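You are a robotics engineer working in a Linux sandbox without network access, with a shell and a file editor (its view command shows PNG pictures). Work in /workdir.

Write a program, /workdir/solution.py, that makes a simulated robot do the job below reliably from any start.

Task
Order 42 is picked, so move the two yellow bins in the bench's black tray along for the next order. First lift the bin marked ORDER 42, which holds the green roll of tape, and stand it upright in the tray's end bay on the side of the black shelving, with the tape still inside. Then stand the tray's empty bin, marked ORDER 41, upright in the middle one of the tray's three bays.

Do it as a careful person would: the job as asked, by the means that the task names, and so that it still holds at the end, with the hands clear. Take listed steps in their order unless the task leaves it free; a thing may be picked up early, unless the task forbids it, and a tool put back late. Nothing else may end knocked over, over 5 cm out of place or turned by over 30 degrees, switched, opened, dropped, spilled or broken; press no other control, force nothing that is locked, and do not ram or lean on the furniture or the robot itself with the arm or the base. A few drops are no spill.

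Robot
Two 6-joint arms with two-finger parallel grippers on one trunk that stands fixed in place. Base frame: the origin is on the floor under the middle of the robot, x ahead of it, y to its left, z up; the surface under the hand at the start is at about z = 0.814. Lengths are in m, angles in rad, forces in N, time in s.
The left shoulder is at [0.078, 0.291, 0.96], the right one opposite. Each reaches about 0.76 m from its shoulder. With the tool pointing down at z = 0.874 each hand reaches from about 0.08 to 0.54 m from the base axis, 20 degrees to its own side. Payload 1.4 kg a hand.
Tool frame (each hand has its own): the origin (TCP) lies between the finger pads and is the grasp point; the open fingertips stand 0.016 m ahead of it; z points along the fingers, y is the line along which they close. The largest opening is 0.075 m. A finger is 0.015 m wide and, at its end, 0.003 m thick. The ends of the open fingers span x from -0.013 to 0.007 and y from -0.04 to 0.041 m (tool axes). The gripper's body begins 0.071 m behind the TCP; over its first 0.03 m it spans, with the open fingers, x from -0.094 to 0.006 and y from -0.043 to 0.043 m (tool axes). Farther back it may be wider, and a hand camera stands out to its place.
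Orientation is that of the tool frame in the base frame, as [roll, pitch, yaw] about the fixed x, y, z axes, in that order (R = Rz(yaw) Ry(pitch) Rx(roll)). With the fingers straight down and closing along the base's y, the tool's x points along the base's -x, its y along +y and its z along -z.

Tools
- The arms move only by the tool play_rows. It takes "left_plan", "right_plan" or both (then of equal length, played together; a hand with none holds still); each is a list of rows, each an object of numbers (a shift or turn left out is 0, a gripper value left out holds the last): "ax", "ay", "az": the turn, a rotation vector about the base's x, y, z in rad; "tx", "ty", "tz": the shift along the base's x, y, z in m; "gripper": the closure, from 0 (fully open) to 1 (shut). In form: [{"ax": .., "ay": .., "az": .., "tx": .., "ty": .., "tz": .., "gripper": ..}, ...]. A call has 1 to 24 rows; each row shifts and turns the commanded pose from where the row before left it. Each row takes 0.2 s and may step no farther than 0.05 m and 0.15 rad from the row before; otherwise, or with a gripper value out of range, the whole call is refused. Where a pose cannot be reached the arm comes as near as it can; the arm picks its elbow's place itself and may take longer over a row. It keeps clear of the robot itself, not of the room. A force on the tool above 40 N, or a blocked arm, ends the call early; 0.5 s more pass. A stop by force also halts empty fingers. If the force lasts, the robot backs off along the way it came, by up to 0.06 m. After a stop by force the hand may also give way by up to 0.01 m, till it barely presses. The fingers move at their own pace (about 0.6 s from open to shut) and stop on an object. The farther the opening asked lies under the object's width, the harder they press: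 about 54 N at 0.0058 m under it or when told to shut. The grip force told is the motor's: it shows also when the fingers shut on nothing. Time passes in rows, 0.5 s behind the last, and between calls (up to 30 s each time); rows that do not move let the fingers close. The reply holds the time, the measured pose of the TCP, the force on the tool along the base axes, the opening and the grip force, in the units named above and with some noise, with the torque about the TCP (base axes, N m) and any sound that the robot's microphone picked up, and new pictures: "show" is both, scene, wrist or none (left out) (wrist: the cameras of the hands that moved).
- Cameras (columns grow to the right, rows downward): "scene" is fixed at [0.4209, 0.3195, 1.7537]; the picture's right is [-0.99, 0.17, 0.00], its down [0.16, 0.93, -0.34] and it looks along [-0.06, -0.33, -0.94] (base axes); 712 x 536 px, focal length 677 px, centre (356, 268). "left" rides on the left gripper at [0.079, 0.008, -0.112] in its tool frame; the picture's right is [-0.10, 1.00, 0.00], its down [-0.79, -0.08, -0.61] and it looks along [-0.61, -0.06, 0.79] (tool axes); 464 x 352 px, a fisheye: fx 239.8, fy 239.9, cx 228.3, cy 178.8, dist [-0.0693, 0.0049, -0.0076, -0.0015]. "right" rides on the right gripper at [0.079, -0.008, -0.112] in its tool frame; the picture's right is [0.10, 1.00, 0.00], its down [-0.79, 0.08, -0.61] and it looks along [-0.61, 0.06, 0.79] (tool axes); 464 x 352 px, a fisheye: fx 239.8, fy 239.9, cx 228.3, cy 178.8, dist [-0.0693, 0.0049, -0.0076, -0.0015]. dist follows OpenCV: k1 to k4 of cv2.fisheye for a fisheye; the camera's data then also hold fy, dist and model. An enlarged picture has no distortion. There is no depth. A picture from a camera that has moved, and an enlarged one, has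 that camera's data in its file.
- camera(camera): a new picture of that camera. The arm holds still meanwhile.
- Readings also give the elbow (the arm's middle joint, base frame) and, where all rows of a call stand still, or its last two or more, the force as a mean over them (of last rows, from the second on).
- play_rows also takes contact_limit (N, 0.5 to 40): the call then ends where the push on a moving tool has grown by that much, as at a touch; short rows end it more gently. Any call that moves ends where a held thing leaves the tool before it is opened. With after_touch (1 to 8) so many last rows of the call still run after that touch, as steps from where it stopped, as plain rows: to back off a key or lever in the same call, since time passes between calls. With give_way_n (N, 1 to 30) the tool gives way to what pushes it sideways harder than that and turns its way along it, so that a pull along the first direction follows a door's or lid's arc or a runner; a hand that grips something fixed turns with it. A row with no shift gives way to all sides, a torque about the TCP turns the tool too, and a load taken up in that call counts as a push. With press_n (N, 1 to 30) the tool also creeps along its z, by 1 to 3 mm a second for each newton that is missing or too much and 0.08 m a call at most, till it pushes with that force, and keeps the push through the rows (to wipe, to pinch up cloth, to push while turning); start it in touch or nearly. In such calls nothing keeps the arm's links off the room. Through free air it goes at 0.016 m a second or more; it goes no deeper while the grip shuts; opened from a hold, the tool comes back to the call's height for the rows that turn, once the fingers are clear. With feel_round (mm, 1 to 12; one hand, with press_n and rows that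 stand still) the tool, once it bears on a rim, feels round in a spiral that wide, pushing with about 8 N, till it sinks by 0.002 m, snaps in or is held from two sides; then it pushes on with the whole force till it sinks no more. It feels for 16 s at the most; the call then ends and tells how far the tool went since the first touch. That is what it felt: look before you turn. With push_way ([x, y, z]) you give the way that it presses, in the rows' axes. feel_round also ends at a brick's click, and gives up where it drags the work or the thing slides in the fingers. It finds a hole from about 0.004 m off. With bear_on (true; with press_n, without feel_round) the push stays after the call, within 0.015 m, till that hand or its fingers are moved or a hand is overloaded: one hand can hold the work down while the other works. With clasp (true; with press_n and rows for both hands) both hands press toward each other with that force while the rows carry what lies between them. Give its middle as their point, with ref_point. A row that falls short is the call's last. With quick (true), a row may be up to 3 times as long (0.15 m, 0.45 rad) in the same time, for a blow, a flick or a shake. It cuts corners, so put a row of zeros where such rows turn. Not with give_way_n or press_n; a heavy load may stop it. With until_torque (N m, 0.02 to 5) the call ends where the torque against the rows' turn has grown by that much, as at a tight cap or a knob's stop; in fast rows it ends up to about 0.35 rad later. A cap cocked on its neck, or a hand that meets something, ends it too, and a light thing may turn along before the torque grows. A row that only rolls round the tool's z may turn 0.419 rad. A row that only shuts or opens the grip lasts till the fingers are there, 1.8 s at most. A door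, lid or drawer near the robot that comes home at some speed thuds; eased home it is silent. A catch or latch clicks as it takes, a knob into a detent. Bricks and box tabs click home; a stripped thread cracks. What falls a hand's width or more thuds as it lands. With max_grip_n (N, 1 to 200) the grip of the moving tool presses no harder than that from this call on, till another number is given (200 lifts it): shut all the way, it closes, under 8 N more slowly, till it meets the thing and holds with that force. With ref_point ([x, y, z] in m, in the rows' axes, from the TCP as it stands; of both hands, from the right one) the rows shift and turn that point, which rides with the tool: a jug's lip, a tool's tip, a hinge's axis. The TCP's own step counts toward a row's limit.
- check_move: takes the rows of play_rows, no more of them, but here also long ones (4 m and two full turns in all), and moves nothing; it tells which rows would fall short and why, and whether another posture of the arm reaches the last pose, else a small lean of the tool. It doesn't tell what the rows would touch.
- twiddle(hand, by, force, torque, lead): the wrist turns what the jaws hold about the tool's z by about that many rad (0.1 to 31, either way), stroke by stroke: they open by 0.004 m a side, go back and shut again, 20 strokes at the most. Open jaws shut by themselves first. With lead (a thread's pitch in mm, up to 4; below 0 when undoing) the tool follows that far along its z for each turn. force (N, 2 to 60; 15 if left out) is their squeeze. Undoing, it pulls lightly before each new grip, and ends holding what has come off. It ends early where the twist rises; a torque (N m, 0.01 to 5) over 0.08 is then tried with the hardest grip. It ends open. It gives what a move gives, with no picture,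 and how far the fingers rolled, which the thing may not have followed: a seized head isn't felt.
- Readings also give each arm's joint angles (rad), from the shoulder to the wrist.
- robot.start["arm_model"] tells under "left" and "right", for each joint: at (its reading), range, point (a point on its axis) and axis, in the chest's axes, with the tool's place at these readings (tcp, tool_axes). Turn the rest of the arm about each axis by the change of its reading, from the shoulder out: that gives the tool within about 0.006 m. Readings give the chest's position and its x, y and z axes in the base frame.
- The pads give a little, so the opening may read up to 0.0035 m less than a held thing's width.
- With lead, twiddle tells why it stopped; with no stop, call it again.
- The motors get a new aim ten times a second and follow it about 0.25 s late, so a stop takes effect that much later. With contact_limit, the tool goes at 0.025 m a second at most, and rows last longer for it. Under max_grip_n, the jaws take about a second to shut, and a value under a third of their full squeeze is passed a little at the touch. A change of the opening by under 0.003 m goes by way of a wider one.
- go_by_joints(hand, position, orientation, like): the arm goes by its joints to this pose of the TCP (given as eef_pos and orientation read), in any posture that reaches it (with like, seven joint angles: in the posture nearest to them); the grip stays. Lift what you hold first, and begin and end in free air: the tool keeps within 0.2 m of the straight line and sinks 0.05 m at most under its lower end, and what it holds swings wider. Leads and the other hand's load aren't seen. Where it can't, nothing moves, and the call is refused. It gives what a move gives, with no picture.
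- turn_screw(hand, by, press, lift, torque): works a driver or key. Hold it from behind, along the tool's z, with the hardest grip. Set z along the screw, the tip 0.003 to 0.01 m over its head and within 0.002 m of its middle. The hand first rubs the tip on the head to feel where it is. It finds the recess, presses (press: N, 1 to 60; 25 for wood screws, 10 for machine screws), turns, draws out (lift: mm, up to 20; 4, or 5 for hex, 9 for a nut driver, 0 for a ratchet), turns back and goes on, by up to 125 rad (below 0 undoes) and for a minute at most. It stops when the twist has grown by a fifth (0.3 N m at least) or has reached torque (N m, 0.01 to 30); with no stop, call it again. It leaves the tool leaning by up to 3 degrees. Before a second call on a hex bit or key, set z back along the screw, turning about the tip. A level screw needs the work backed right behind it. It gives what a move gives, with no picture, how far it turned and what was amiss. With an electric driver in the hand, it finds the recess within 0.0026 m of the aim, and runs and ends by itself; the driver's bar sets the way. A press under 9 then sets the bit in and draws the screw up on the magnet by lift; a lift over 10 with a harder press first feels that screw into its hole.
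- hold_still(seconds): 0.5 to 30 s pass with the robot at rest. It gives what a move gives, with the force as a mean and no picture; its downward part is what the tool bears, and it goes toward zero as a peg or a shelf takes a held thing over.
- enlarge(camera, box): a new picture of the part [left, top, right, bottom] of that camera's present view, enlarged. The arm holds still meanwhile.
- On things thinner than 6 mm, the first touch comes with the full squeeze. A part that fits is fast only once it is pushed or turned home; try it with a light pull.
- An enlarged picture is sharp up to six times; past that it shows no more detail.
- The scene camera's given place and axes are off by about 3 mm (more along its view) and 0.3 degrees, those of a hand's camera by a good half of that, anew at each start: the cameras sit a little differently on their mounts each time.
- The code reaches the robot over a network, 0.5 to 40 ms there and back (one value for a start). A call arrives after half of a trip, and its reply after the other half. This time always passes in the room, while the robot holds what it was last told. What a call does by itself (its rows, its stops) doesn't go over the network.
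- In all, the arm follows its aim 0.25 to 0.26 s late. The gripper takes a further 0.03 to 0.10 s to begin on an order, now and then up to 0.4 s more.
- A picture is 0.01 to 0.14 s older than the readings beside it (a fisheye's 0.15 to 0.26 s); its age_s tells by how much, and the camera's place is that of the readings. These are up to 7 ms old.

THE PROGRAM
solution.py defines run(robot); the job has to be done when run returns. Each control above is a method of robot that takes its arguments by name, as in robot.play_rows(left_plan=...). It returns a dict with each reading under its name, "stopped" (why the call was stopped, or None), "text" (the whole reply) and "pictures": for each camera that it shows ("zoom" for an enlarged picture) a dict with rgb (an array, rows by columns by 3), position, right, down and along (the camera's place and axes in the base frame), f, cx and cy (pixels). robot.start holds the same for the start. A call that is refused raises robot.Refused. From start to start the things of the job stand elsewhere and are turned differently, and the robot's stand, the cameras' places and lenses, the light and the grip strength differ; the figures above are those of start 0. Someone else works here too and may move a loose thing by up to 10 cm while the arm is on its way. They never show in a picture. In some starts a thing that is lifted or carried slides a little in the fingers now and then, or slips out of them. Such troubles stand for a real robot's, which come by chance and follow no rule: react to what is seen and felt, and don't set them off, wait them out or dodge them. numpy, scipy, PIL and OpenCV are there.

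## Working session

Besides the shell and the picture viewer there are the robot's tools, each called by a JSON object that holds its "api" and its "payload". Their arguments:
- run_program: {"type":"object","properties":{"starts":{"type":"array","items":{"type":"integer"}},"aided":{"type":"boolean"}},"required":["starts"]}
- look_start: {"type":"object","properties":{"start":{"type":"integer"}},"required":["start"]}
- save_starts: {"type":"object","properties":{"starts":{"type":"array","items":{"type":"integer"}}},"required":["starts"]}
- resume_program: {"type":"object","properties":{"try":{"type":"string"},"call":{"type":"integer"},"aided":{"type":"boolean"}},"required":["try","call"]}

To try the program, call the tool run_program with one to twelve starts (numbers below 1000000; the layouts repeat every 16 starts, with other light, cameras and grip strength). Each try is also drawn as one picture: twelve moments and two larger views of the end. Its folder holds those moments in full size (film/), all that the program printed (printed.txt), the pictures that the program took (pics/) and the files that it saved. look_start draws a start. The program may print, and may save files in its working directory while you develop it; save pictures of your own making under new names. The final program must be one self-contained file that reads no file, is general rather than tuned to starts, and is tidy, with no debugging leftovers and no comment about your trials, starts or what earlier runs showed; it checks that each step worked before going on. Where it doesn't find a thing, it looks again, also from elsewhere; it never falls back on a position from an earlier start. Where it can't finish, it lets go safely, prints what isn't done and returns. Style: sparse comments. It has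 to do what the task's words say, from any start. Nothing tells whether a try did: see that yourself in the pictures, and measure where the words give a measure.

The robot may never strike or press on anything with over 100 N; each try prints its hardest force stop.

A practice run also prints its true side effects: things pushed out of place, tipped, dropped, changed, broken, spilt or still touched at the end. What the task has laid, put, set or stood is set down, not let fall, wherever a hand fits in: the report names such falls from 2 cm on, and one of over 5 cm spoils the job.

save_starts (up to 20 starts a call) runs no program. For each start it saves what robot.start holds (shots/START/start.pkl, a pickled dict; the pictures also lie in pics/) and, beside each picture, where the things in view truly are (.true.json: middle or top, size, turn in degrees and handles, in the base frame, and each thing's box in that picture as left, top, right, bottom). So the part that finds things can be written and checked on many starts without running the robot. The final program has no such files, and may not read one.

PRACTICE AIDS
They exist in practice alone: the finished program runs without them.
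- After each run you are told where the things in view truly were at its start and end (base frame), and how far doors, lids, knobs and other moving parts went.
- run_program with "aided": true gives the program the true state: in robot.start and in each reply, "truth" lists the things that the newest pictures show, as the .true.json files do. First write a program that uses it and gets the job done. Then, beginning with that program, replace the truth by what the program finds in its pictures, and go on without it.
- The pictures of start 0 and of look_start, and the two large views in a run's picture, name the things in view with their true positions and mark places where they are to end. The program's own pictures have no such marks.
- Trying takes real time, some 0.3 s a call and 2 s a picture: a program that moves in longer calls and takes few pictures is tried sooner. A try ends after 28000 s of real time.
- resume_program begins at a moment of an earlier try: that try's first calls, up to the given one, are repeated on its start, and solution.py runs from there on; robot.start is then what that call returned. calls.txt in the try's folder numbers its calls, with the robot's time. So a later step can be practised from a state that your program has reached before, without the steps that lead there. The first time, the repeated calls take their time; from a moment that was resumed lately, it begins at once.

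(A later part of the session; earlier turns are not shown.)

```bash
cd /workdir && ls -la . dev runs | head -120 && cat dev/build.sh && wc -l dev/*.py
```

```text
.:
total 10364
drwxr-xr-x  9 agent agent    4096 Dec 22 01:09 .
drwxr-xr-x 22 root  root     4096 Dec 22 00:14 ..
drwxr-xr-x  2 agent agent    4096 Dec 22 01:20 __pycache__
drwxr-xr-x  2 agent agent    4096 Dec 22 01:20 dev
drwxr-xr-x  2 agent agent    4096 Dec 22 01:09 dev_v1
-rw-r--r--  1 agent agent  693307 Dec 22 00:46 m.png
-rw-r--r--  1 agent agent 2319468 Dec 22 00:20 m0.png
-rw-r--r--  1 agent agent 2741904 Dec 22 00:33 m1.png
-rw-r--r--  1 agent agent 2367802 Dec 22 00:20 m2.png
-rw-r--r--  1 agent agent 2393014 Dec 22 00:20 m3.png
drwxr-xr-x  2 agent agent    4096 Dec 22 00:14 pics
drwxr-xr-x 45 agent agent    4096 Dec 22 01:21 runs
drwxr-xr-x 18 agent agent    4096 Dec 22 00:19 shots
-rw-r--r--  1 agent agent   43941 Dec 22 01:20 solution.py
drwxr-xr-x  3 agent agent    4096 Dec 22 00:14 start0

dev:
total 176
drwxr-xr-x 2 agent agent  4096 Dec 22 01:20 .
drwxr-xr-x 9 agent agent  4096 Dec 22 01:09 ..
-rw-r--r-- 1 agent agent  3380 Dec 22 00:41 arm.py
-rw-r--r-- 1 agent agent  2419 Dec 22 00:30 base.py
-rw-r--r-- 1 agent agent   216 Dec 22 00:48 build.sh
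-rw-r--r-- 1 agent agent 39652 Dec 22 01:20 clean.py
-rw-r--r-- 1 agent agent  1474 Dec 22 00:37 data.py
-rw-r--r-- 1 agent agent   953 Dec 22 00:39 draw.py
-rw-r--r-- 1 agent agent   785 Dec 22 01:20 drop.py
-rw-r--r-- 1 agent agent  3504 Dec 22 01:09 harness.py
-rw-r--r-- 1 agent agent  1870 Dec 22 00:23 kin.py
-rw-r--r-- 1 agent agent   634 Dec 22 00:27 mont.py
-rw-r--r-- 1 agent agent   862 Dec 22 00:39 t1.py
-rw-r--r-- 1 agent agent  1729 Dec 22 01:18 t10.py
-rw-r--r-- 1 agent agent  1025 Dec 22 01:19 t11.py
-rw-r--r-- 1 agent agent  1313 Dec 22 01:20 t12.py
-rw-r--r-- 1 agent agent   792 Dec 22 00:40 t2.py
-rw-r--r-- 1 agent agent  1581 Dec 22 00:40 t3.py
-rw-r--r-- 1 agent agent   613 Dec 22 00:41 t4.py
-rw-r--r-- 1 agent agent  1068 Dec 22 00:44 t5.py
-rw-r--r-- 1 agent agent  4325 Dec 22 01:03 t6.py
-rw-r--r-- 1 agent agent   675 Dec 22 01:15 t7.py
-rw-r--r-- 1 agent agent  3580 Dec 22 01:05 t8.py
-rw-r--r-- 1 agent agent   566 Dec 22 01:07 t9.py
-rw-r--r-- 1 agent agent 14979 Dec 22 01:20 task.py
-rw-r--r-- 1 agent agent 21293 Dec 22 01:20 vision.py

runs:
total 180
drwxr-xr-x 45 agent agent 4096 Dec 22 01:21 .
drwxr-xr-x  9 agent agent 4096 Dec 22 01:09 ..
drwxr-xr-x  4 agent agent 4096 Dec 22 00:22 002_start3
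drwxr-xr-x  4 agent agent 4096 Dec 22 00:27 003_start11
drwxr-xr-x  4 agent agent 4096 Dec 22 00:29 004_start3
drwxr-xr-x  4 agent agent 4096 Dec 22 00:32 005_start3
drwxr-xr-x  4 agent agent 4096 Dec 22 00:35 006_start0
drwxr-xr-x  4 agent agent 4096 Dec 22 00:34 006_start1
drwxr-xr-x  4 agent agent 4096 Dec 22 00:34 006_start2
drwxr-xr-x  4 agent agent 4096 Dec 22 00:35 006_start3
drwxr-xr-x  4 agent agent 4096 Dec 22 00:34 006_start4
drwxr-xr-x  4 agent agent 4096 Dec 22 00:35 006_start5
drwxr-xr-x  4 agent agent 4096 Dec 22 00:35 006_start6
drwxr-xr-x  4 agent agent 4096 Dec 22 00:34 006_start7
drwxr-xr-x  4 agent agent 4096 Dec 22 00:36 007_start10
drwxr-xr-x  4 agent agent 4096 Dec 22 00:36 007_start11
drwxr-xr-x  4 agent agent 4096 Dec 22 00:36 007_start12
drwxr-xr-x  4 agent agent 4096 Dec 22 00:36 007_start13
drwxr-xr-x  4 agent agent 4096 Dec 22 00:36 007_start14
drwxr-xr-x  4 agent agent 4096 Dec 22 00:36 007_start15
drwxr-xr-x  4 agent agent 4096 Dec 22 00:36 007_start8
drwxr-xr-x  4 agent agent 4096 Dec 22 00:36 007_start9
drwxr-xr-x  4 agent agent 4096 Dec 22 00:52 008_start3
drwxr-xr-x  4 agent agent 4096 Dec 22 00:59 009_start11
drwxr-xr-x  4 agent agent 4096 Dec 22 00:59 009_start12
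drwxr-xr-x  4 agent agent 4096 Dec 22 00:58 009_start13
drwxr-xr-x  4 agent agent 4096 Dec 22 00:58 009_start14
drwxr-xr-x  4 agent agent 4096 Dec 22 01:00 009_start2
drwxr-xr-x  4 agent agent 4096 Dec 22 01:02 009_start5
drwxr-xr-x  4 agent agent 4096 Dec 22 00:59 009_start8
drwxr-xr-x  4 agent agent 4096 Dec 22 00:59 009_start9
drwxr-xr-x  4 agent agent 4096 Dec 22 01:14 010_start0
drwxr-xr-x  4 agent agent 4096 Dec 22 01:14 010_start1
drwxr-xr-x  4 agent agent 4096 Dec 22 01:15 010_start10
drwxr-xr-x  4 agent agent 4096 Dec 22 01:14 010_start15
drwxr-xr-x  4 agent agent 4096 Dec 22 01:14 010_start4
drwxr-xr-x  4 agent agent 4096 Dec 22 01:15 010_start5
drwxr-xr-x  4 agent agent 4096 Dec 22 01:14 010_start6
drwxr-xr-x  4 agent agent 4096 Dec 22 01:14 010_start7
drwxr-xr-x  4 agent agent 4096 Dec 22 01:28 011_start16
drwxr-xr-x  4 agent agent 4096 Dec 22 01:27 011_start18
drwxr-xr-x  4 agent agent 4096 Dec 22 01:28 011_start21
drwxr-xr-x  4 agent agent 4096 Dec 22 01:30 011_start23
drwxr-xr-x  4 agent agent 4096 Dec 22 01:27 011_start28
drwxr-xr-x  4 agent agent 4096 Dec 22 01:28 011_start29
cd /workdir; cat dev/vision.py dev/arm.py dev/task.py > dev/clean.py
if [ "$1" = clean ]; then cp dev/clean.py solution.py; else cat dev/clean.py dev/harness.py $1 > solution.py; fi
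python3 -m py_compile solution.py
    70 dev/arm.py
    46 dev/base.py
   849 dev/clean.py
    25 dev/data.py
    18 dev/draw.py
    18 dev/drop.py
    71 dev/harness.py
    41 dev/kin.py
    13 dev/mont.py
    14 dev/t1.py
    35 dev/t10.py
    15 dev/t11.py
    21 dev/t12.py
    16 dev/t2.py
    26 dev/t3.py
    11 dev/t4.py
    23 dev/t5.py
    73 dev/t6.py
    14 dev/t7.py
    59 dev/t8.py
    11 dev/t9.py
   333 dev/task.py
   446 dev/vision.py
  2248 total
```

```bash
cd /workdir && cat dev/vision.py
```

```text
"""Move two parts bins one bay along their tray, each carried by a side wall."""
import cv2
import numpy as np
from scipy.ndimage import map_coordinates
from scipy.optimize import least_squares
from scipy.spatial.transform import Rotation

FULL, EMPTY = "ORDER 42", "ORDER 41"
FLOOR = 0.814
CARRY = 0.032
LEG = 0.047
GRIP_DEPTH = 0.025
LEAST_DEPTH = 0.008
WALL_GAP = (0.006, 0.022)
TAPE_SEEN = 1e-4
MOST_TRIES = 7
FAST, SLOW, GENTLE = 0.03, 0.012, 0.006  # metres a row

# Tray, from its middle: x runs along a bay, y across the three bays.
BAY_PITCH = 0.1685
BAY_HALF = np.array([0.163, 0.079])
DIVIDER_TOP = 0.014
RAIL_TOP = 0.018
RAIL_WIDTH = 0.045
TRAY_X = (-0.181, 0.168)
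TRAY_Y = (-0.2515, 0.2515)

# Bin, from the middle of its underside: x toward its low front, z up.
BIN_HEIGHT = 0.127
BIN_WALL = 0.0655
BIN_FOOT = np.array([[x, y, 0.0] for x in (-0.119, 0.094) for y in (-0.0657, 0.0657)])
BIN_UNDERSIDE = np.array([[x, y, 0.0] for x in np.linspace(-0.113, 0.088, 5) for y in np.linspace(-0.06, 0.06, 31)])
# Convex outlines in (x, z), each with the spans of y that it fills, in mm.
BIN_PARTS = [
    ([(-119, 0), (94, 0), (94, 4), (-119, 4)], [(-65.7, 65.7)]),
    ([(-118.5, 0), (-116, 0), (-116, 122), (-118.5, 122)], [(-62, 62)]),
    ([(-134.5, 117), (-120, 117), (-120, 127), (-134.5, 127)], [(-71.2, 71.2)]),
    ([(-118.5, 2), (94, 2), (125, 24), (133, 68), (117, 123), (-118.5, 123)], [(-62.3, -60.3), (60.3, 62.3)]),
    ([(-120, 117), (118, 117), (118, 120), (-120, 120)], [(-71.2, -62.3), (62.3, 71.2)]),
    ([(-120, 117), (118, 117), (119, 127), (-120, 127)], [(-71.2, -68.5), (68.5, 71.2)]),
    ([(94, 2), (125, 24), (123, 25), (92.7, 4)], [(-62, 62)]),
    ([(125, 24), (134.5, 68), (129, 68), (123, 25)], [(-65.7, 65.7)]),
    ([(134.5, 68), (119.5, 120), (116, 120), (131, 68)], [(-67.5, -62.3), (62.3, 67.5)]),
]
BIN_CREASES = [
    ((92.7, -55, 4), (92.7, 55, 4)), ((-116, -55, 4), (-116, 55, 4)),
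    ((-105, -60.3, 4), (90, -60.3, 4)), ((-105, 60.3, 4), (90, 60.3, 4)),
    ((-110, -60.3, 123), (110, -60.3, 123)), ((-110, 60.3, 123), (110, 60.3, 123)),
    ((-120, -55, 127), (-120, 55, 127)),
]
# How a bin may have slid in the fingers: down and about their closing line, in spreads.
SLIDES = [(0, 0), (0, -1), (0, 1), (1, 0), (0, -2), (0, 2), (2, 0), (3, 0), (1, -2), (1, 2), (0, -3), (0, 3)]
# The least contrast of each kind of edge, and how much it counts in a fit.
EDGE_KINDS = {"outline": (0.12, 1.0), "crease": (0.03, 0.5), "rail": (0.3, 1.0)}


# ---------------------------------------------------------------- geometry

def frame(position=(0, 0, 0), turn=(0, 0, 0)):
    pose = np.eye(4)
    pose[:3, :3] = Rotation.from_rotvec(turn).as_matrix()
    pose[:3, 3] = position
    return pose


def place(pose, points):
    return np.asarray(points, float) @ pose[:3, :3].T + pose[:3, 3]


def turn_between(start, end):
    return Rotation.from_matrix(end[:3, :3] @ start[:3, :3].T).as_rotvec()


def nudged(pose, step, pivot):
    """The pose turned by step[3:] about the pivot and shifted by step[:3]."""
    return frame(pivot + step[:3], step[3:]) @ frame(-pivot) @ pose


def shifted(pose, step):
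    return nudged(pose, step, pose[:3, 3])


def difference(start, end):
    return np.r_[end[:3, 3] - start[:3, 3], turn_between(start, end)]


def tilt_of(pose):
    return np.arccos(np.clip(pose[2, 2], -1, 1))


def raised(pose, height):
    return frame((0, 0, height)) @ pose


def levelled(pose):
    return frame(pose[:3, 3], (0, 0, np.arctan2(pose[1, 0], pose[0, 0])))


def clearance(tray, pose):
    """How high a bin's underside is over the tray's floor, dividers and rails."""
    points = place(np.linalg.inv(tray) @ pose, BIN_UNDERSIDE)
    x, y = np.abs(points[:, :2]).T
    on_rail = (x > BAY_HALF[0]) | (y > BAY_PITCH + BAY_HALF[1])
    on_divider = (y > BAY_HALF[1]) & (y < BAY_PITCH - BAY_HALF[1])
    return (points[:, 2] - np.select([on_rail, on_divider], [RAIL_TOP, DIVIDER_TOP])).min()


def unit(vectors):
    return vectors / np.maximum(np.linalg.norm(vectors, axis=-1, keepdims=True), 1e-12)


def along_lines(lines, spacing):
    """Evenly spread points on line segments, and the lines' directions there."""
    points, ways = [], []
    for a, b in np.asarray(lines, float):
        count = int(np.linalg.norm(b - a) / spacing + 0.5)
        for share in (np.arange(count) + 0.5) / max(count, 1):
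            points.append(a + share * (b - a))
            ways.append(unit(b - a))
    return np.array(points), np.array(ways)


class BinShape:
    def __init__(self):
        self.solids, edges = [], []
        for outline, spans in BIN_PARTS:
            for low, high in spans:
                near = np.array([(x, low, z) for x, z in outline]) / 1000
                far = np.array([(x, high, z) for x, z in outline]) / 1000
                sides = unit(np.cross([0, 1, 0], np.roll(near, -1, 0) - near))
                self.solids.append((np.vstack([sides, [0, -1, 0], [0, 1, 0]]),
                                    np.r_[(sides * near).sum(1), -near[0, 1], far[0, 1]]))
                edges += [*zip(near, far), *zip(near, np.roll(near, -1, 0)), *zip(far, np.roll(far, -1, 0))]
        self.edges = along_lines(edges, 0.007)
        self.creases = along_lines(np.array(BIN_CREASES) / 1000, 0.007)

    def first_hit(self, poses, eye, points):
        """Where rays from the eye first meet a bin, with 1 standing for the given points."""
        first = np.full(len(points), np.inf)
        for pose in poses:
            origin = (eye - pose[:3, 3]) @ pose[:3, :3]
            rays = (points - eye) @ pose[:3, :3]
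            for normals, offsets in self.solids:
                rate = normals @ rays.T + 1e-15
                at = (offsets - normals @ origin)[:, None] / rate
                enter = np.where(rate < 0, at, 0).max(0)
                leave = np.where(rate > 0, at, np.inf).min(0)
                first = np.where(enter < leave, np.minimum(first, enter), first)
        return first


BIN = BinShape()


# ------------------------------------------------------------------ vision

class View:
    """One picture, its camera and the part of it that the robot hides."""

    def __init__(self, picture, robot_hulls=()):
        self.eye = np.array(picture["position"], float)
        self.axes = np.array([picture["right"], picture["down"], picture["along"]], float)
        self.focal = np.array([picture["f"], picture.get("fy", picture["f"])], float)
        self.centre = np.array([picture["cx"], picture["cy"]], float) - 0.5
        self.dist = picture.get("dist")
        rgb = cv2.GaussianBlur(np.asarray(picture["rgb"], np.float32), (0, 0), 0.6)
        red, green, blue = rgb[..., 0], rgb[..., 1], rgb[..., 2]
        chroma = np.minimum(red, green) - blue
        self.green = (green > 1.25 * red + 6) & (green > 1.05 * blue + 6)
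        self.yellow = np.clip((chroma / (rgb.max(2) + 40) - 0.12) / 0.25, 0, 1) * ~self.green
        self.chroma = np.maximum(chroma, 0) / max(np.percentile(chroma, 95), 60)
        self.light = np.log(rgb.mean(2) + 20)
        self.paint = np.log((red + green) / 2 * self.yellow + 40).astype(np.float32)
        self.free = np.ones(red.shape, np.float32)
        if self.dist is not None:
            rows, columns = np.indices(red.shape)
            self.free[np.hypot(columns - self.centre[0], rows - self.centre[1]) > 0.95 * self.focal[0]] = 0
        for hull in robot_hulls:
            cv2.fillConvexPoly(self.free, cv2.convexHull(np.rint(self.project(hull)).astype(np.int32)), 0)

    def project(self, points):
        local = (np.asarray(points) - self.eye) @ self.axes.T
        if self.dist is None:
            return self.centre + self.focal * local[..., :2] / np.maximum(local[..., 2:], 0.02)
        angle = np.minimum(np.arctan2(np.linalg.norm(local[..., :2], axis=-1), local[..., 2]), 1.35)
        return self.centre + self.focal * unit(local[..., :2]) * self.fisheye_radius(angle)[..., None]

    def fisheye_radius(self, angle):
        return angle * np.polyval([*self.dist[::-1], 1], angle ** 2)

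    def fisheye_rays(self, pixels):
        flat, angles = (pixels - self.centre) / self.focal, np.linspace(0, 1.35, 100)
        angle = np.interp(np.linalg.norm(flat, axis=1), self.fisheye_radius(angles), angles)
        return np.c_[unit(flat) * np.sin(angle)[:, None], np.cos(angle)] @ self.axes

    def reliefs(self):
        """The light and shade on yellow things, from coarse to fine, with their contrast evened out."""
        def smooth(image, blur):
            return cv2.GaussianBlur(image, (0, 0), blur)

        for blur in (6, 3, 1.5):
            fine, coarse = (smooth(self.paint * self.free, b) / np.maximum(smooth(self.free, b), 1e-3)
                            for b in (blur, 2.5 * blur))
            yield (fine - coarse) / np.sqrt(smooth((fine - coarse) ** 2, 4 * blur) + 0.02 ** 2)

    @staticmethod
    def read(image, pixels):
        pixels = np.asarray(pixels, np.float32)
        grid = pixels if pixels.ndim == 3 else pixels[None]
        values = cv2.remap(image.astype(np.float32), grid[..., 0], grid[..., 1], cv2.INTER_LINEAR)
        return values.reshape(pixels.shape[:-1])

    def from_above(self, image, origin, half, cell):
        """The image as a map of the xy plane of a frame, indexed by x and y."""
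        x, y = (np.arange(-round(h / cell), round(h / cell) + 1) * cell for h in half)
        grid = np.stack(np.meshgrid(x, y, [0.0], indexing="ij"), -1)[:, :, 0]
        return self.read(image, self.project(place(origin, grid))), grid

    def steps_across(self, kind, points, across, reach):
        """Pixel normals at the points, and the place and height of the best edge of that kind along each."""
        pixels = self.project(points)
        normals = unit(self.project(points + 1e-4 * across) - pixels)
        offsets = np.arange(-reach - 4, reach + 4.1, 0.5)
        lines = pixels[:, None] + offsets[None, :, None] * normals[:, None]
        kernel = np.array([[0.1, 0.15, 0.25, 0.3, 0.2, 0, -0.2, -0.3, -0.25, -0.15, -0.1]], np.float32)
        drop = cv2.filter2D(self.read(self.chroma if kind == "outline" else self.light, lines), -1, kernel)
        if kind == "crease":
            drop = np.abs(drop)
        peak = (drop >= np.roll(drop, 1, 1)) & (drop >= np.roll(drop, -1, 1)) & (np.abs(offsets) <= reach)
        peak &= cv2.erode(self.read(self.free, lines), np.ones((1, 9))) > 0.9
        if kind == "outline":
            yellow = self.read(self.yellow, lines)
            peak &= np.roll(yellow, 4, 1) - np.roll(yellow, -7, 1) > 0.25
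        best = (drop * peak * (1 - 0.5 * np.abs(offsets) / reach)).argmax(1)
        rows = np.arange(len(best))
        return normals, lines[rows, best], (drop * peak)[rows, best]


def seen_edges(view, pose, others, samples):
    """Those of the bin's samples that the camera sees, each with a step of one pixel across its edge."""
    points, ways = place(pose, samples[0]), samples[1] @ pose[:3, :3].T
    keep = view.read(view.free, view.project(points)) > 0.9
    points, ways = points[keep], ways[keep]
    distance = np.linalg.norm(points - view.eye, axis=1)
    keep = BIN.first_hit([pose, *others], view.eye, points) > 1 - 0.002 / distance
    across = unit(np.cross(ways, points - view.eye)) * (distance / view.focal[0])[:, None]
    return points[keep], across[keep]


def bin_outline(view, pose, others):
    """Points where the bin borders on its background, each with the way out."""
    points, across = seen_edges(view, pose, others, BIN.edges)
    points, across = np.vstack([points, points]), np.vstack([across, -across])
    for pixels, on_bin in ((0.2, False), (-0.2, True), (3, False), (-2, True)):
        keep = np.isfinite(BIN.first_hit([pose, *others], view.eye, points + pixels * across)) == on_bin
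        points, across = points[keep], across[keep]
    return points, unit(across)


def adjust(view, pose, prior, matches, scale):
    """Robust Gauss-Newton steps that draw matched points of a body to their pixels."""
    prior_pose, pivot, spread = prior
    points, normals, targets, trust = (np.concatenate(part) for part in zip(*matches))
    noise = np.maximum(0.0025 * view.focal[0] / np.linalg.norm(points - view.eye, axis=1), 3.0)
    local = place(np.linalg.inv(pose), points)
    anchor = place(np.linalg.inv(prior_pose), pivot)

    def misses(candidate):
        return ((view.project(place(candidate, local)) - targets) * normals).sum(1)

    for _ in range(4):
        centre = place(pose, anchor)
        miss = misses(pose)
        slope = np.stack([(misses(nudged(pose, 1e-5 * e, centre)) - miss) / 1e-5 for e in np.eye(6)], 1)
        weighted = slope.T * trust / noise ** 2 / (1 + (miss / scale) ** 2) ** 2
        drift = np.r_[centre - pivot, turn_between(prior_pose, pose)]
        step = np.linalg.solve(weighted @ slope + np.diag(spread ** -2.0),
                               -weighted @ miss - drift / spread ** 2)
        pose = nudged(pose, step, centre)
    return pose


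def match(view, kind, points, across, reach):
    """Pairs points with edges of the picture; also gives the share that lies on its edge already."""
    least, trust = EDGE_KINDS[kind]
    normals, targets, height = view.steps_across(kind, points, across, reach)
    near = np.linalg.norm(targets - view.project(points), axis=1) < 2.5
    return (points, normals, targets, trust * (height > least)), np.mean(near & (height > least))


def fit_bin(view, pose, prior, others, reach):
    """The nearest fitting pose of a bin, with the shares of its outline and its creases that were found."""
    outline_share = crease_share = 0.0
    for step, span in enumerate(np.maximum(reach * np.array([1, 1, 0.7, 0.5, 0.35, 0.25, 0, 0]), 4)):
        points, across = bin_outline(view, pose, others)
        if len(points) < 15:
            return pose, 0.0, 0.0
        pairs, outline_share = match(view, "outline", points, across, span)
        matches = [pairs]
        points, across = seen_edges(view, pose, others, BIN.creases)
        if step > 0 and len(points):
            pairs, crease_share = match(view, "crease", points, unit(across), span)
            matches.append(pairs)
        pose = adjust(view, pose, prior, matches, max(0.6 * span, 2.5))
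    return pose, outline_share, crease_share


def best_fit(view, prior, others, reach):
    """The best of the fits that begin at the expected pose and round about it, with its outline's share."""
    guess, pivot, spread = prior
    anchor = place(np.linalg.inv(guess), pivot)
    steps = np.diag(spread)[spread > (0.002, 0.002, 0.002, 0.01, 0.01, 0.01)]
    best = (-np.inf, guess, 0.0)
    for step in np.vstack([np.zeros(6), steps, -steps]):
        pose, outline_share, crease_share = fit_bin(view, nudged(guess, step, pivot), prior, others, reach)
        drift = np.r_[place(pose, anchor) - pivot, turn_between(guess, pose)] / spread
        score = outline_share + 0.4 * crease_share - 0.004 * drift @ drift
        if score > best[0]:
            best = (score, pose, outline_share)
        if score > 1.3:
            break
    return best[1:]


def spreads(shift, lift, tilt, yaw):
    return np.array([shift, shift, lift, *np.radians([tilt, tilt, yaw])])


def tray_edges():
    """The rails' inner edges, each point with the way into the tray."""
    (x0, x1), (y0, y1) = TRAY_X, TRAY_Y
    corners = np.array([(x0, y0, RAIL_TOP), (x1, y0, RAIL_TOP), (x1, y1, RAIL_TOP), (x0, y1, RAIL_TOP)])
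    points, ways = along_lines(list(zip(corners, np.roll(corners, -1, 0))), 0.006)
    return points, np.cross([0, 0, 1], ways)


def find_tray(view):
    """The dark tray within its bright rails: its pose and the share of its edge that was found."""
    cell = 0.004
    x, y = np.meshgrid(np.arange(-60, 61) * cell, np.arange(-78, 79) * cell, indexing="ij")
    outside = np.max([TRAY_X[0] - x, x - TRAY_X[1], TRAY_Y[0] - y, y - TRAY_Y[1]], 0)
    rail, dark = (outside > 0) & (outside < RAIL_WIDTH), (outside < 0) & (outside > -0.06)
    template = (rail / rail.sum() - dark / dark.sum()).astype(np.float32)
    usable = view.free * (cv2.dilate(view.yellow, np.ones((5, 5))) < 0.6)
    contrast = cv2.GaussianBlur((view.light - np.median(view.light)) * usable, (0, 0), 1.0)
    best = (-np.inf, None)
    for yaw in np.radians(np.arange(-30, 31, 2)):
        origin = frame((0.45, 0, FLOOR + RAIL_TOP), (0, 0, yaw))
        top, grid = view.from_above(contrast, origin, (0.32, 0.4), cell)
        score = cv2.filter2D(top, -1, template, borderType=cv2.BORDER_CONSTANT)
        at = np.unravel_index(score.argmax(), score.shape)
        if score[at] > best[0]:
            best = (score[at], origin @ frame(grid[at] - [0, 0, RAIL_TOP]))
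    pose, share = best[1], 0.0
    prior = (pose, pose[:3, 3].copy(), spreads(0.02, 1e-4, 0.01, 3))
    local, inward = tray_edges()
    for reach in (8, 6, 4, 4):
        points, across = place(pose, local), inward @ pose[:3, :3].T
        keep = view.read(usable, view.project(points)) > 0.9
        if keep.sum() < 40:
            return pose, 0.0
        pairs, share = match(view, "rail", points[keep], across[keep], reach)
        pose = adjust(view, pose, prior, [pairs], 0.5 * reach)
    return pose, share


def find_bins(view, tray):
    """The rough poses of two bins in or on the tray."""
    cell = 0.004
    x, y = np.meshgrid(np.arange(-40, 41) * cell, np.arange(-24, 25) * cell, indexing="ij")
    outside = np.max([-0.1345 - x, x - 0.125, np.abs(y) - 0.071], 0)
    template = (1.0 * (outside < 0) - 0.7 * ((outside > 0) & (outside < 0.02))).astype(np.float32)
    origin = tray @ frame((0, 0, BIN_HEIGHT))
    top, grid = view.from_above(view.yellow * view.free, origin, (0.3, 0.4), cell)
    poses = []
    for _ in range(2):
        score = cv2.filter2D(top, -1, template, borderType=cv2.BORDER_CONSTANT)
        score[(np.abs(grid[..., 0]) > 0.14) | (np.abs(grid[..., 1]) > 0.28)] = -np.inf
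        at = grid[np.unravel_index(score.argmax(), score.shape)]
        poses.append(tray @ frame(at))
        top[np.all(np.abs(grid - at)[..., :2] < (0.15, 0.078), -1)] = 0
    for k in (0, 1, 0):
        poses[k] = best_fit(view, (poses[k], poses[k][:3, 3], spreads(0.02, 5e-4, 0.1, 8)), [poses[1 - k]], 20)[0]
    return poses


def resting_pose(view, tray, rough, other):
    """A bin's pose, be it flat on the tray or propped on a divider or rail, and its outline's share."""
    pose = best_fit(view, (rough, place(rough, (0, 0, BIN_HEIGHT)), spreads(0.01, 0.008, 7, 4)), [other], 24)[0]
    level = tilt_of(pose) < np.radians(2.5)
    pose = levelled(pose) if level else pose
    pose = raised(pose, -clearance(tray, pose))
    return best_fit(view, (pose, pose[:3, 3], spreads(0.006, 5e-4, 0.1 if level else 1, 2)), [other], 12)


def tape_area(view, pose):
    """How much green, in square metres, lies low within the bin."""
    top, _ = view.from_above(view.green * view.free, pose @ frame((0, 0, 0.02)), (0.125, 0.06), 0.002)
    return top.sum() * 0.002 ** 2


class Likeness:
    """What a hand's camera shows of a bin whose pose is known, to tell later how it has slid in the fingers."""

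    def __init__(self, view, pose):
        off_tape = cv2.erode(1 - view.green.astype(np.uint8), np.ones((31, 31)))
        usable = (view.free * off_tape)[::2, ::2] > 0
        pixels = 2.0 * np.argwhere(usable)[:, ::-1]
        rays = view.fisheye_rays(pixels)
        depth = np.full(usable.shape, np.inf, np.float32)
        depth[usable] = BIN.first_hit([pose], view.eye, view.eye + rays)
        # An edge belongs to the nearer of the two surfaces that meet in it.
        depth = cv2.erode(depth, np.ones((3, 3)))[usable]
        reliefs = list(view.reliefs())
        keep = (depth < 1) & (view.read(cv2.dilate(np.abs(reliefs[-1]), np.ones((5, 5))), pixels) > 0.6)
        self.points = place(np.linalg.inv(pose), view.eye + rays[keep] * depth[keep, None])
        self.values = [view.read(relief, pixels[keep]) for relief in reliefs]

    def find(self, view, prior):
        """The bin's pose in a later view, and how well the two pictures then agree."""
        guess, pivot, spread = prior
        reliefs = list(view.reliefs())

        def pixels(step):
            return view.project(place(nudged(guess, step * spread, pivot), self.points))

        def seen(step, relief, keep):
            return map_coordinates(relief, pixels(step)[keep].T[::-1], order=1)

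        def misses(step, relief, keep, values):
            return np.r_[0.3 * (seen(step, relief, keep) - values[keep]), 0.5 * step]

        best = (0.0, guess)
        for sink, pitch in SLIDES:
            step = np.array([0, 0, -sink, 0, pitch, 0], float)
            for relief, values in zip(reliefs, self.values):
                keep = view.read(view.free, pixels(step)) > 0.9
                step = least_squares(misses, step, loss="soft_l1", f_scale=0.15, max_nfev=20,
                                     args=(relief, keep, values)).x
            if keep.sum() > max(0.4 * len(keep), 100):
                agreement = np.corrcoef(seen(step, relief, keep), values[keep])[0, 1] - 0.01 * step @ step
                if agreement > best[0]:
                    best = (agreement, nudged(guess, step * spread, pivot))
            if best[0] > 0.8:
                break
        return best[1], best[0]
```

```bash
cd /workdir && cat dev/arm.py dev/task.py
```

```text
# ------------------------------------------------------------------- robot

class Kinematics:
    def __init__(self, start, hand):
        model = start["arm_model"][hand]
        self.ranges = np.array(model["range"], float)
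        self.used = np.flatnonzero(self.ranges[:, 1] > self.ranges[:, 0])
        self.ranges = self.ranges[self.used]
        chest = frame(start["chest position"])
        chest[:3, :3] = np.array(start["chest axes"]).T
        self.home = np.array(model["at"])[self.used]
        self.points = place(chest, np.array(model["point"])[self.used])
        self.axes = unit(np.array(model["axis"])[self.used] @ chest[:3, :3].T)
        tool = frame(model["tcp"])
        tool[:3, :3] = Rotation.from_matrix(np.array(model["tool_axes"]).T).as_matrix()
        self.tool = chest @ tool

    def forward(self, angles):
        """The tool's pose and the places of the joints."""
        turns = Rotation.from_rotvec(self.axes * (angles - self.home)[:, None]).as_matrix()
        motion, joints = np.eye(4), []
        for point, turn in zip(self.points, turns):
            joints.append(place(motion, point))
            step = np.eye(4)
            step[:3, :3], step[:3, 3] = turn, point - turn @ point
            motion = motion @ step
        return motion @ self.tool, np.array(joints)

    def reaches(self, pose, margin=0.06):
        def miss(angles):
            tool = self.forward(angles)[0]
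            return np.r_[tool[:3, 3] - pose[:3, 3], 0.2 * turn_between(pose, tool)]

        low, high = self.ranges[:, 0] + margin, self.ranges[:, 1] - margin
        fit = least_squares(miss, np.clip(self.home, low + 0.1, high - 0.1), bounds=(low, high), max_nfev=40)
        return np.linalg.norm(fit.fun) < 0.001


def tool_pose(reading, hand):
    pose = frame(reading[f"{hand}_eef_pos"])
    pose[:3, :3] = Rotation.from_euler("xyz", reading[f"{hand}_orientation"]).as_matrix()
    return pose


def box(x, y, z):
    return np.array([(a, b, c) for a in x for b in y for c in z], float)


def gripper_hulls(reading, hand):
    """Point sets whose hulls cover the two fingers and the gripper's body."""
    half = reading[f"{hand}_finger_gap"] / 2
    hulls = [box((-0.095, 0.006), (-0.075, 0.075), (-0.073, -0.1))]
    for side in (-1, 1):
        hulls.append(np.vstack([box((-0.006, 0.006), side * (half + np.array([-0.002, 0.006])), [0.018]),
                                box((-0.075, 0.004), side * (half + np.array([-0.002, 0.034])), [-0.06, -0.075])]))
    return [place(tool_pose(reading, hand), hull) for hull in hulls]


def arm_hulls(reading, hand, kinematics):
    """Point sets whose hulls cover the arm, its gripper and its camera, with some room to spare."""
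    ball = unit(box((-1, 0, 1), (-1, 0, 1), (-1, 0, 1)))
    tool = tool_pose(reading, hand)
    joints = kinematics.forward(np.array(reading[f"{hand}_joint angles"])[kinematics.used])[1]
    rods = [(joints[1], joints[2], 0.05), (joints[2], joints[3], 0.06), (joints[3], joints[4], 0.05),
            (joints[4], joints[5], 0.05), (joints[5], place(tool, (-0.044, 0, -0.1)), 0.045),
            (place(tool, (-0.044, 0, -0.115)), place(tool, (0.085, 0, -0.115)), 0.022)]
    hulls = [np.vstack([a + radius * ball, b + radius * ball]) for a, b, radius in rods]
    return hulls + [(hull[:, None] + 0.006 * ball).reshape(-1, 3) for hull in gripper_hulls(reading, hand)]


class Setback(Exception):
    """A step did not work; the bins have to be looked at anew."""


class Arm:
    def __init__(self, cell, hand):
        self.cell, self.hand = cell, hand
        self.side = 1 if hand == "left" else -1
        self.kinematics = Kinematics(cell.reading, hand)
        self.aim = self.read()
        self.error = np.zeros(6)

    def read(self):
        return tool_pose(self.cell.reading, self.hand)

    def gap(self):
        return self.cell.reading[f"{self.hand}_finger_gap"]

    def pose(self):
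        """Where the tool truly is: its reading, mended by what the cameras showed."""
        return shifted(self.read(), self.error)

    def lag(self):
        return difference(self.read(), self.aim)

    def rows(self, step, pace):
        count = int(np.clip(np.ceil(max(np.linalg.norm(step[:3]) / pace,
                                        np.linalg.norm(step[3:]) / (4 * pace))), 2, 20))
        shares = np.r_[0.5, np.ones(count - 1), 0.5] / count
        return [dict(zip(("tx", "ty", "tz", "ax", "ay", "az"), map(float, share * step))) for share in shares]

    def step(self, step, pace, **options):
        """Moves the commanded pose by a shift and a turn; tells whether that went through."""
        lag = self.lag()
        whole = self.cell.play({self.hand: self.rows(step, pace)}, **options)
        self.aim = shifted(self.aim, step) if whole else shifted(self.read(), lag)
        return whole

    def go(self, target, pace, **options):
        return self.step(difference(self.pose(), target), pace, **options)

    def settle(self, target, shift=0.003, turn=0.02):
        """Makes up for the give of the joints."""
        for _ in range(3):
            miss = difference(self.pose(), target)
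            if np.linalg.norm(miss[:3]) < shift and np.linalg.norm(miss[3:]) < turn:
                break
            if not self.step(0.8 * miss, SLOW):
                break

    def grip(self, closure):
        self.cell.play({self.hand: [{"gripper": closure}]})


class Cell:
    """The robot, its last readings and its cameras."""

    def __init__(self, robot):
        self.robot, self.reading = robot, robot.start
        self.scene = View(robot.start["pictures"]["scene"])
        self.arms = {hand: Arm(self, hand) for hand in ("left", "right")}

    def play(self, plans, **options):
        plans = {f"{hand}_plan": rows + [{"tz": 0.0}] for hand, rows in plans.items()}
        self.reading = self.robot.play_rows(**plans, **options)
        return not self.reading["stopped"] and "out of reach" not in self.reading["text"]

    def hulls(self):
        return [hull for hand, arm in self.arms.items() for hull in arm_hulls(self.reading, hand, arm.kinematics)]

    def look(self):
        return View(self.robot.camera(camera="scene")["pictures"]["scene"], self.hulls())

    def look_closely(self, pose):
        pixels = self.scene.project(place(pose, box((-0.16, 0.16), (-0.1, 0.1), (0, BIN_HEIGHT))))
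        size = np.array(self.scene.free.shape[::-1])
        low = np.clip(pixels.min(0), 0, size - 60)
        high = np.clip(pixels.max(0), low + 60, size)
        reply = self.robot.enlarge(camera="scene", box=[int(v) for v in (*low, *high)])
        return View(reply["pictures"]["zoom"], self.hulls())

    def look_from(self, arm):
        picture = self.robot.camera(camera=arm.hand)["pictures"][arm.hand]
        return View(picture, gripper_hulls(self.reading, arm.hand))

    def park(self, back=0.0):
        """Takes the hands out of the scene camera's way."""
        for arm in self.arms.values():
            rest = frame((0.22 - back, arm.side * (0.28 + back / 2), FLOOR + 0.226)) @ hand_turn(np.radians(25))
            for _ in range(2):
                if np.linalg.norm(difference(arm.read(), rest)[:3]) > 0.015:
                    arm.step(difference(arm.aim, rest), FAST)


# -------------------------------------------------------------------- task

def hand_turn(pitch):
    """Fingers down and closing along y, leaning forward by the pitch."""
    return frame(turn=(0, np.pi - pitch, 0))


def hover_pose(pose, side, pitch):
    """The tool's pose over the rear part of a bin's side wall, from where its camera looks into the bin."""
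    tool = pose @ frame((-0.075, side * BIN_WALL, BIN_HEIGHT + 0.05)) @ hand_turn(pitch)
    return raised(tool, max(0.0, place(pose, BIN_FOOT)[:, 2].max() - FLOOR))


class Bench:
    """The tray and the two bins, as last seen."""

    def __init__(self, cell):
        self.cell = cell
        self.tray = None
        self.end_side = None
        self.bins = {}
        self.tape_seen = False

    def bay(self, name):
        return self.tray @ frame((0, self.end_side * BAY_PITCH * (name == FULL), 0))

    def stands_in_bay(self, name, slack):
        pose = self.bins[name]
        foot = place(np.linalg.inv(self.bay(name)) @ pose, BIN_FOOT)
        return (tilt_of(pose) < np.radians(3.5) and foot[:, 2].max() < 0.01
                and np.all(np.abs(foot[:, :2]) < BAY_HALF + slack))

    def survey(self):
        """Finds the tray, the bins and the tape: from above with the hands drawn back, then with the hands."""
        self.bins, self.tape_seen = {}, False
        for back, by_hand in ((0.0, False), (0.05, False), (0.0, True), (0.05, True)):
            self.cell.park(back)
            view = self.cell.look()
            if self.tray is None:
                tray, share = find_tray(view)
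                if share < 0.5:
                    continue
                self.tray = tray
            rough = find_bins(view, self.tray)
            sightings = [self.examine(rough[k], rough[1 - k], by_hand) for k in (0, 1)]
            poses, shares, greens = zip(*sightings)
            if min(shares) > 0.55:
                self.name_bins(poses, greens)
            if self.tape_seen:
                break
        if not self.bins:
            raise Setback("the tray, the bins or the tape could not be made out")

    def examine(self, rough, other, by_hand):
        """A bin's pose, the share of its outline that was found, and the green in it."""
        view = self.cell.look_closely(rough)
        pose, share = resting_pose(view, self.tray, rough, other)
        green = tape_area(view, pose)
        if by_hand:
            arm = self.cell.arms["left" if pose[1, 3] > other[1, 3] else "right"]
            arm.go(hover_pose(levelled(pose), arm.side, np.radians(28)), FAST)
            view = self.cell.look_from(arm)
            seen, hand_share = best_fit(view, (pose, arm.read()[:3, 3], spreads(0.015, 0.008, 3, 3)), [other], 24)
            green = max(green, tape_area(view, seen))
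            if share < 0.55:
                pose, share = raised(levelled(seen), -clearance(self.tray, levelled(seen))), hand_share
            self.cell.park()
        return pose, share, green

    def name_bins(self, poses, greens):
        across = np.array([place(np.linalg.inv(self.tray), pose[:3, 3])[1] for pose in poses])
        if self.end_side is None:
            if max(greens) < TAPE_SEEN:
                return
            # The end bay by the shelving is the one across the tape's bin from the empty bin.
            full = np.argmax(greens)
            self.end_side = 1 if across[full] > across[1 - full] else -1
        full = np.argmax(self.end_side * across)
        self.bins = {FULL: poses[full], EMPTY: poses[1 - full]}
        self.tape_seen = greens[full] > TAPE_SEEN


class Transfer:
    """One go at carrying a bin to its bay, by the wall that faces away from the other bin."""

    def __init__(self, bench, name):
        self.name, self.cell, self.tray = name, bench.cell, bench.tray
        self.arm = self.cell.arms["left" if (bench.end_side > 0) == (name == FULL) else "right"]
        self.start, self.goal = bench.bins[name], bench.bay(name)
        self.other = bench.bins[EMPTY if name == FULL else FULL]
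        x, y, _ = place(np.linalg.inv(self.tray), self.start[:3, 3])
        self.lift_off = self.tray @ frame((x / 2, y, 0))
        self.held = None
        self.likeness = None
        self.error_at_grasp = None

    def run(self):
        first, last = raised(self.lift_off, CARRY), raised(self.goal, CARRY)
        way = difference(first, last)
        legs = int(np.ceil(np.linalg.norm(way[:3]) / LEG))
        try:
            self.take()
            for leg in range(legs):
                self.bring(shifted(first, way * leg / legs), 0.012)
            self.bring(last, 0.004)
        finally:
            if self.held is not None and self.grips_wall():
                self.set_down()
            self.let_go()

    def grips_wall(self):
        return WALL_GAP[0] < self.arm.gap() < WALL_GAP[1]

    def bin_pose(self):
        return self.arm.pose() @ self.held

    def choose_grasp(self):
        """The tool's pose on the wall, as near its middle and as upright as the reach allows, and its pitch."""
        stops = (raised(self.start, 0.01), raised(self.lift_off, CARRY + 0.015), raised(self.goal, CARRY + 0.015))
        options = [(back / 0.01 + (pitch - 22) / 3, back, np.radians(pitch))
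                   for back in np.arange(0, 0.071, 0.01) for pitch in (22, 26, 30)]
        for _, back, pitch in sorted(options):
            grasp = frame((-0.01 - back, self.arm.side * BIN_WALL, BIN_HEIGHT - GRIP_DEPTH)) @ hand_turn(pitch)
            if all(self.arm.kinematics.reaches(shifted(stop @ grasp, -self.arm.error)) for stop in stops):
                break
        return grasp, pitch

    def sight(self, spread):
        """Checks that the bin still stands where it stood, and learns where the hand truly is beside it."""
        tool, to_read = self.arm.read(), self.arm.read() @ np.linalg.inv(self.arm.pose())
        prior = (to_read @ self.start, tool[:3, 3], spread)
        seen, share = best_fit(self.cell.look_from(self.arm), prior, [to_read @ self.other], 20)
        error = difference(tool, self.start @ np.linalg.inv(seen) @ tool)
        if share < 0.6 or np.linalg.norm(error[:3]) > 0.025 or np.linalg.norm(error[3:]) > 0.17:
            raise Setback(f"{self.name} is not where the hand expected it")
        prior = (self.start, self.start[:3, 3], spreads(0.015, 5e-4, 0.1, 2))
        seen, share = best_fit(self.cell.look_closely(self.start), prior, [self.other], 24)
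        if share > 0.7 and np.linalg.norm(seen[:2, 3] - self.start[:2, 3]) > 0.006:
            raise Setback(f"{self.name} has been moved")
        self.arm.error = error

    def take(self):
        arm = self.arm
        arm.error = np.zeros(6)
        arm.go(hover_pose(self.start, arm.side, self.choose_grasp()[1]), FAST)
        self.sight(spreads(0.008, 0.008, 3, 3))
        grasp = self.choose_grasp()[0]
        arm.go(self.start @ frame((-0.02, 0, 0.05)) @ grasp, SLOW)
        if not arm.go(self.start @ grasp, SLOW, contact_limit=18):
            raise Setback(f"the hand did not get down to the wall of {self.name}")
        self.sight(spreads(0.005, 0.003, 1.2, 1.2))
        arm.settle(self.start @ grasp)
        arm.grip(1.0)
        if not self.grips_wall():
            raise Setback(f"the fingers did not close on the wall of {self.name}")
        self.held = np.linalg.inv(arm.pose()) @ self.start
        self.likeness = Likeness(self.cell.look_from(arm), arm.read() @ self.held)
        self.error_at_grasp = arm.error

    def track(self):
        """Looks how the bin sits in the fingers, and from above where it is."""
        if not self.grips_wall():
            raise Setback(f"{self.name} slipped out of the fingers")
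        tool = self.arm.read()
        spread = np.array([0.003, 0.002, 0.01, *np.radians([2, 5, 1])])
        seen, agreement = self.likeness.find(self.cell.look_from(self.arm), (tool @ self.held, tool[:3, 3], spread))
        if agreement < 0.4:
            raise Setback(f"{self.name} cannot be made out in the fingers")
        self.held = np.linalg.inv(tool) @ seen
        hand = shifted(tool, self.error_at_grasp)
        prior = (hand @ self.held, hand[:3, 3], spreads(0.006, 0.003, 1.2, 1.2))
        seen, share = best_fit(self.cell.look_closely(prior[0]), prior, [self.other], 14)
        if share > 0.7:
            self.arm.error = difference(tool, seen @ np.linalg.inv(self.held))
        if BIN_HEIGHT - np.linalg.inv(self.held)[2, 3] < LEAST_DEPTH:
            raise Setback(f"{self.name} has slid to the fingertips")

    def bring(self, target, across):
        """Brings the bin level to a pose over the tray, to within a sideways distance."""
        for _ in range(4):
            tool = target @ np.linalg.inv(self.held)
            if self.arm.go(tool, SLOW):
                self.arm.settle(tool)
            self.track()
            miss = place(np.linalg.inv(target) @ self.bin_pose(), BIN_FOOT) - BIN_FOOT
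            if np.all(np.abs(miss) < (0.015, across, 0.007)):
                return
        if miss[:, 2].min() < DIVIDER_TOP + 0.003 - CARRY or np.any(np.abs(miss[:, :2]) > (0.03, across + 0.008)):
            raise Setback(f"{self.name} could not be held clear over the tray")

    def set_down(self):
        """Lowers the bin till the tray bears it."""
        arm = self.arm
        for _ in range(3):
            if not arm.step(np.array([0, 0, -max(clearance(self.tray, self.bin_pose()), 0), 0, 0, 0]), GENTLE):
                break
            # The joints spring back as the tray takes over the weight.
            arm.step(-arm.lag() * (0, 0, 1, 1, 1, 0) - (0, 0, 0.003, 0, 0, 0), GENTLE)
            if clearance(self.tray, self.bin_pose()) < 0.003 or arm.lag()[2] < -0.005:
                break

    def let_go(self):
        arm = self.arm
        arm.grip(0.4)
        height = self.start[2, 3] + BIN_HEIGHT + 0.06 - arm.pose()[2, 3]
        if height > 0.015:
            arm.step(np.array([-0.5 * height, 0, height, 0, 0, 0]) - arm.lag(), 1.5 * SLOW)
        arm.grip(0.0)


def unfinished(bench, tries):
    """The bins that are not in their bays yet; one that stands askew there is set right once."""
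    return [name for name in (FULL, EMPTY) if not bench.stands_in_bay(name, -0.003 if tries[name] < 2 else 0.004)]


def run(robot):
    bench = Bench(Cell(robot))
    tries, left = {FULL: 0, EMPTY: 0}, [FULL, EMPTY]
    try:
        while True:
            bench.survey()
            left = unfinished(bench, tries)
            if not left or tries[left[0]] == MOST_TRIES:
                break
            tries[left[0]] += 1
            try:
                Transfer(bench, left[0]).run()
            except Setback as setback:
                print(f"Looking again: {setback}.")
    except (Setback, robot.Refused) as trouble:
        print(f"Giving up: {trouble}.")
    for name in left:
        print(f"Not done: {name} is not seen to stand in its new bay.")
    if not bench.tape_seen:
        print(f"Not done: the tape is not seen in {FULL}.")
    elif not left:
        print(f"Done: {FULL} stands in the end bay with its tape, and {EMPTY} in the middle bay.")
```

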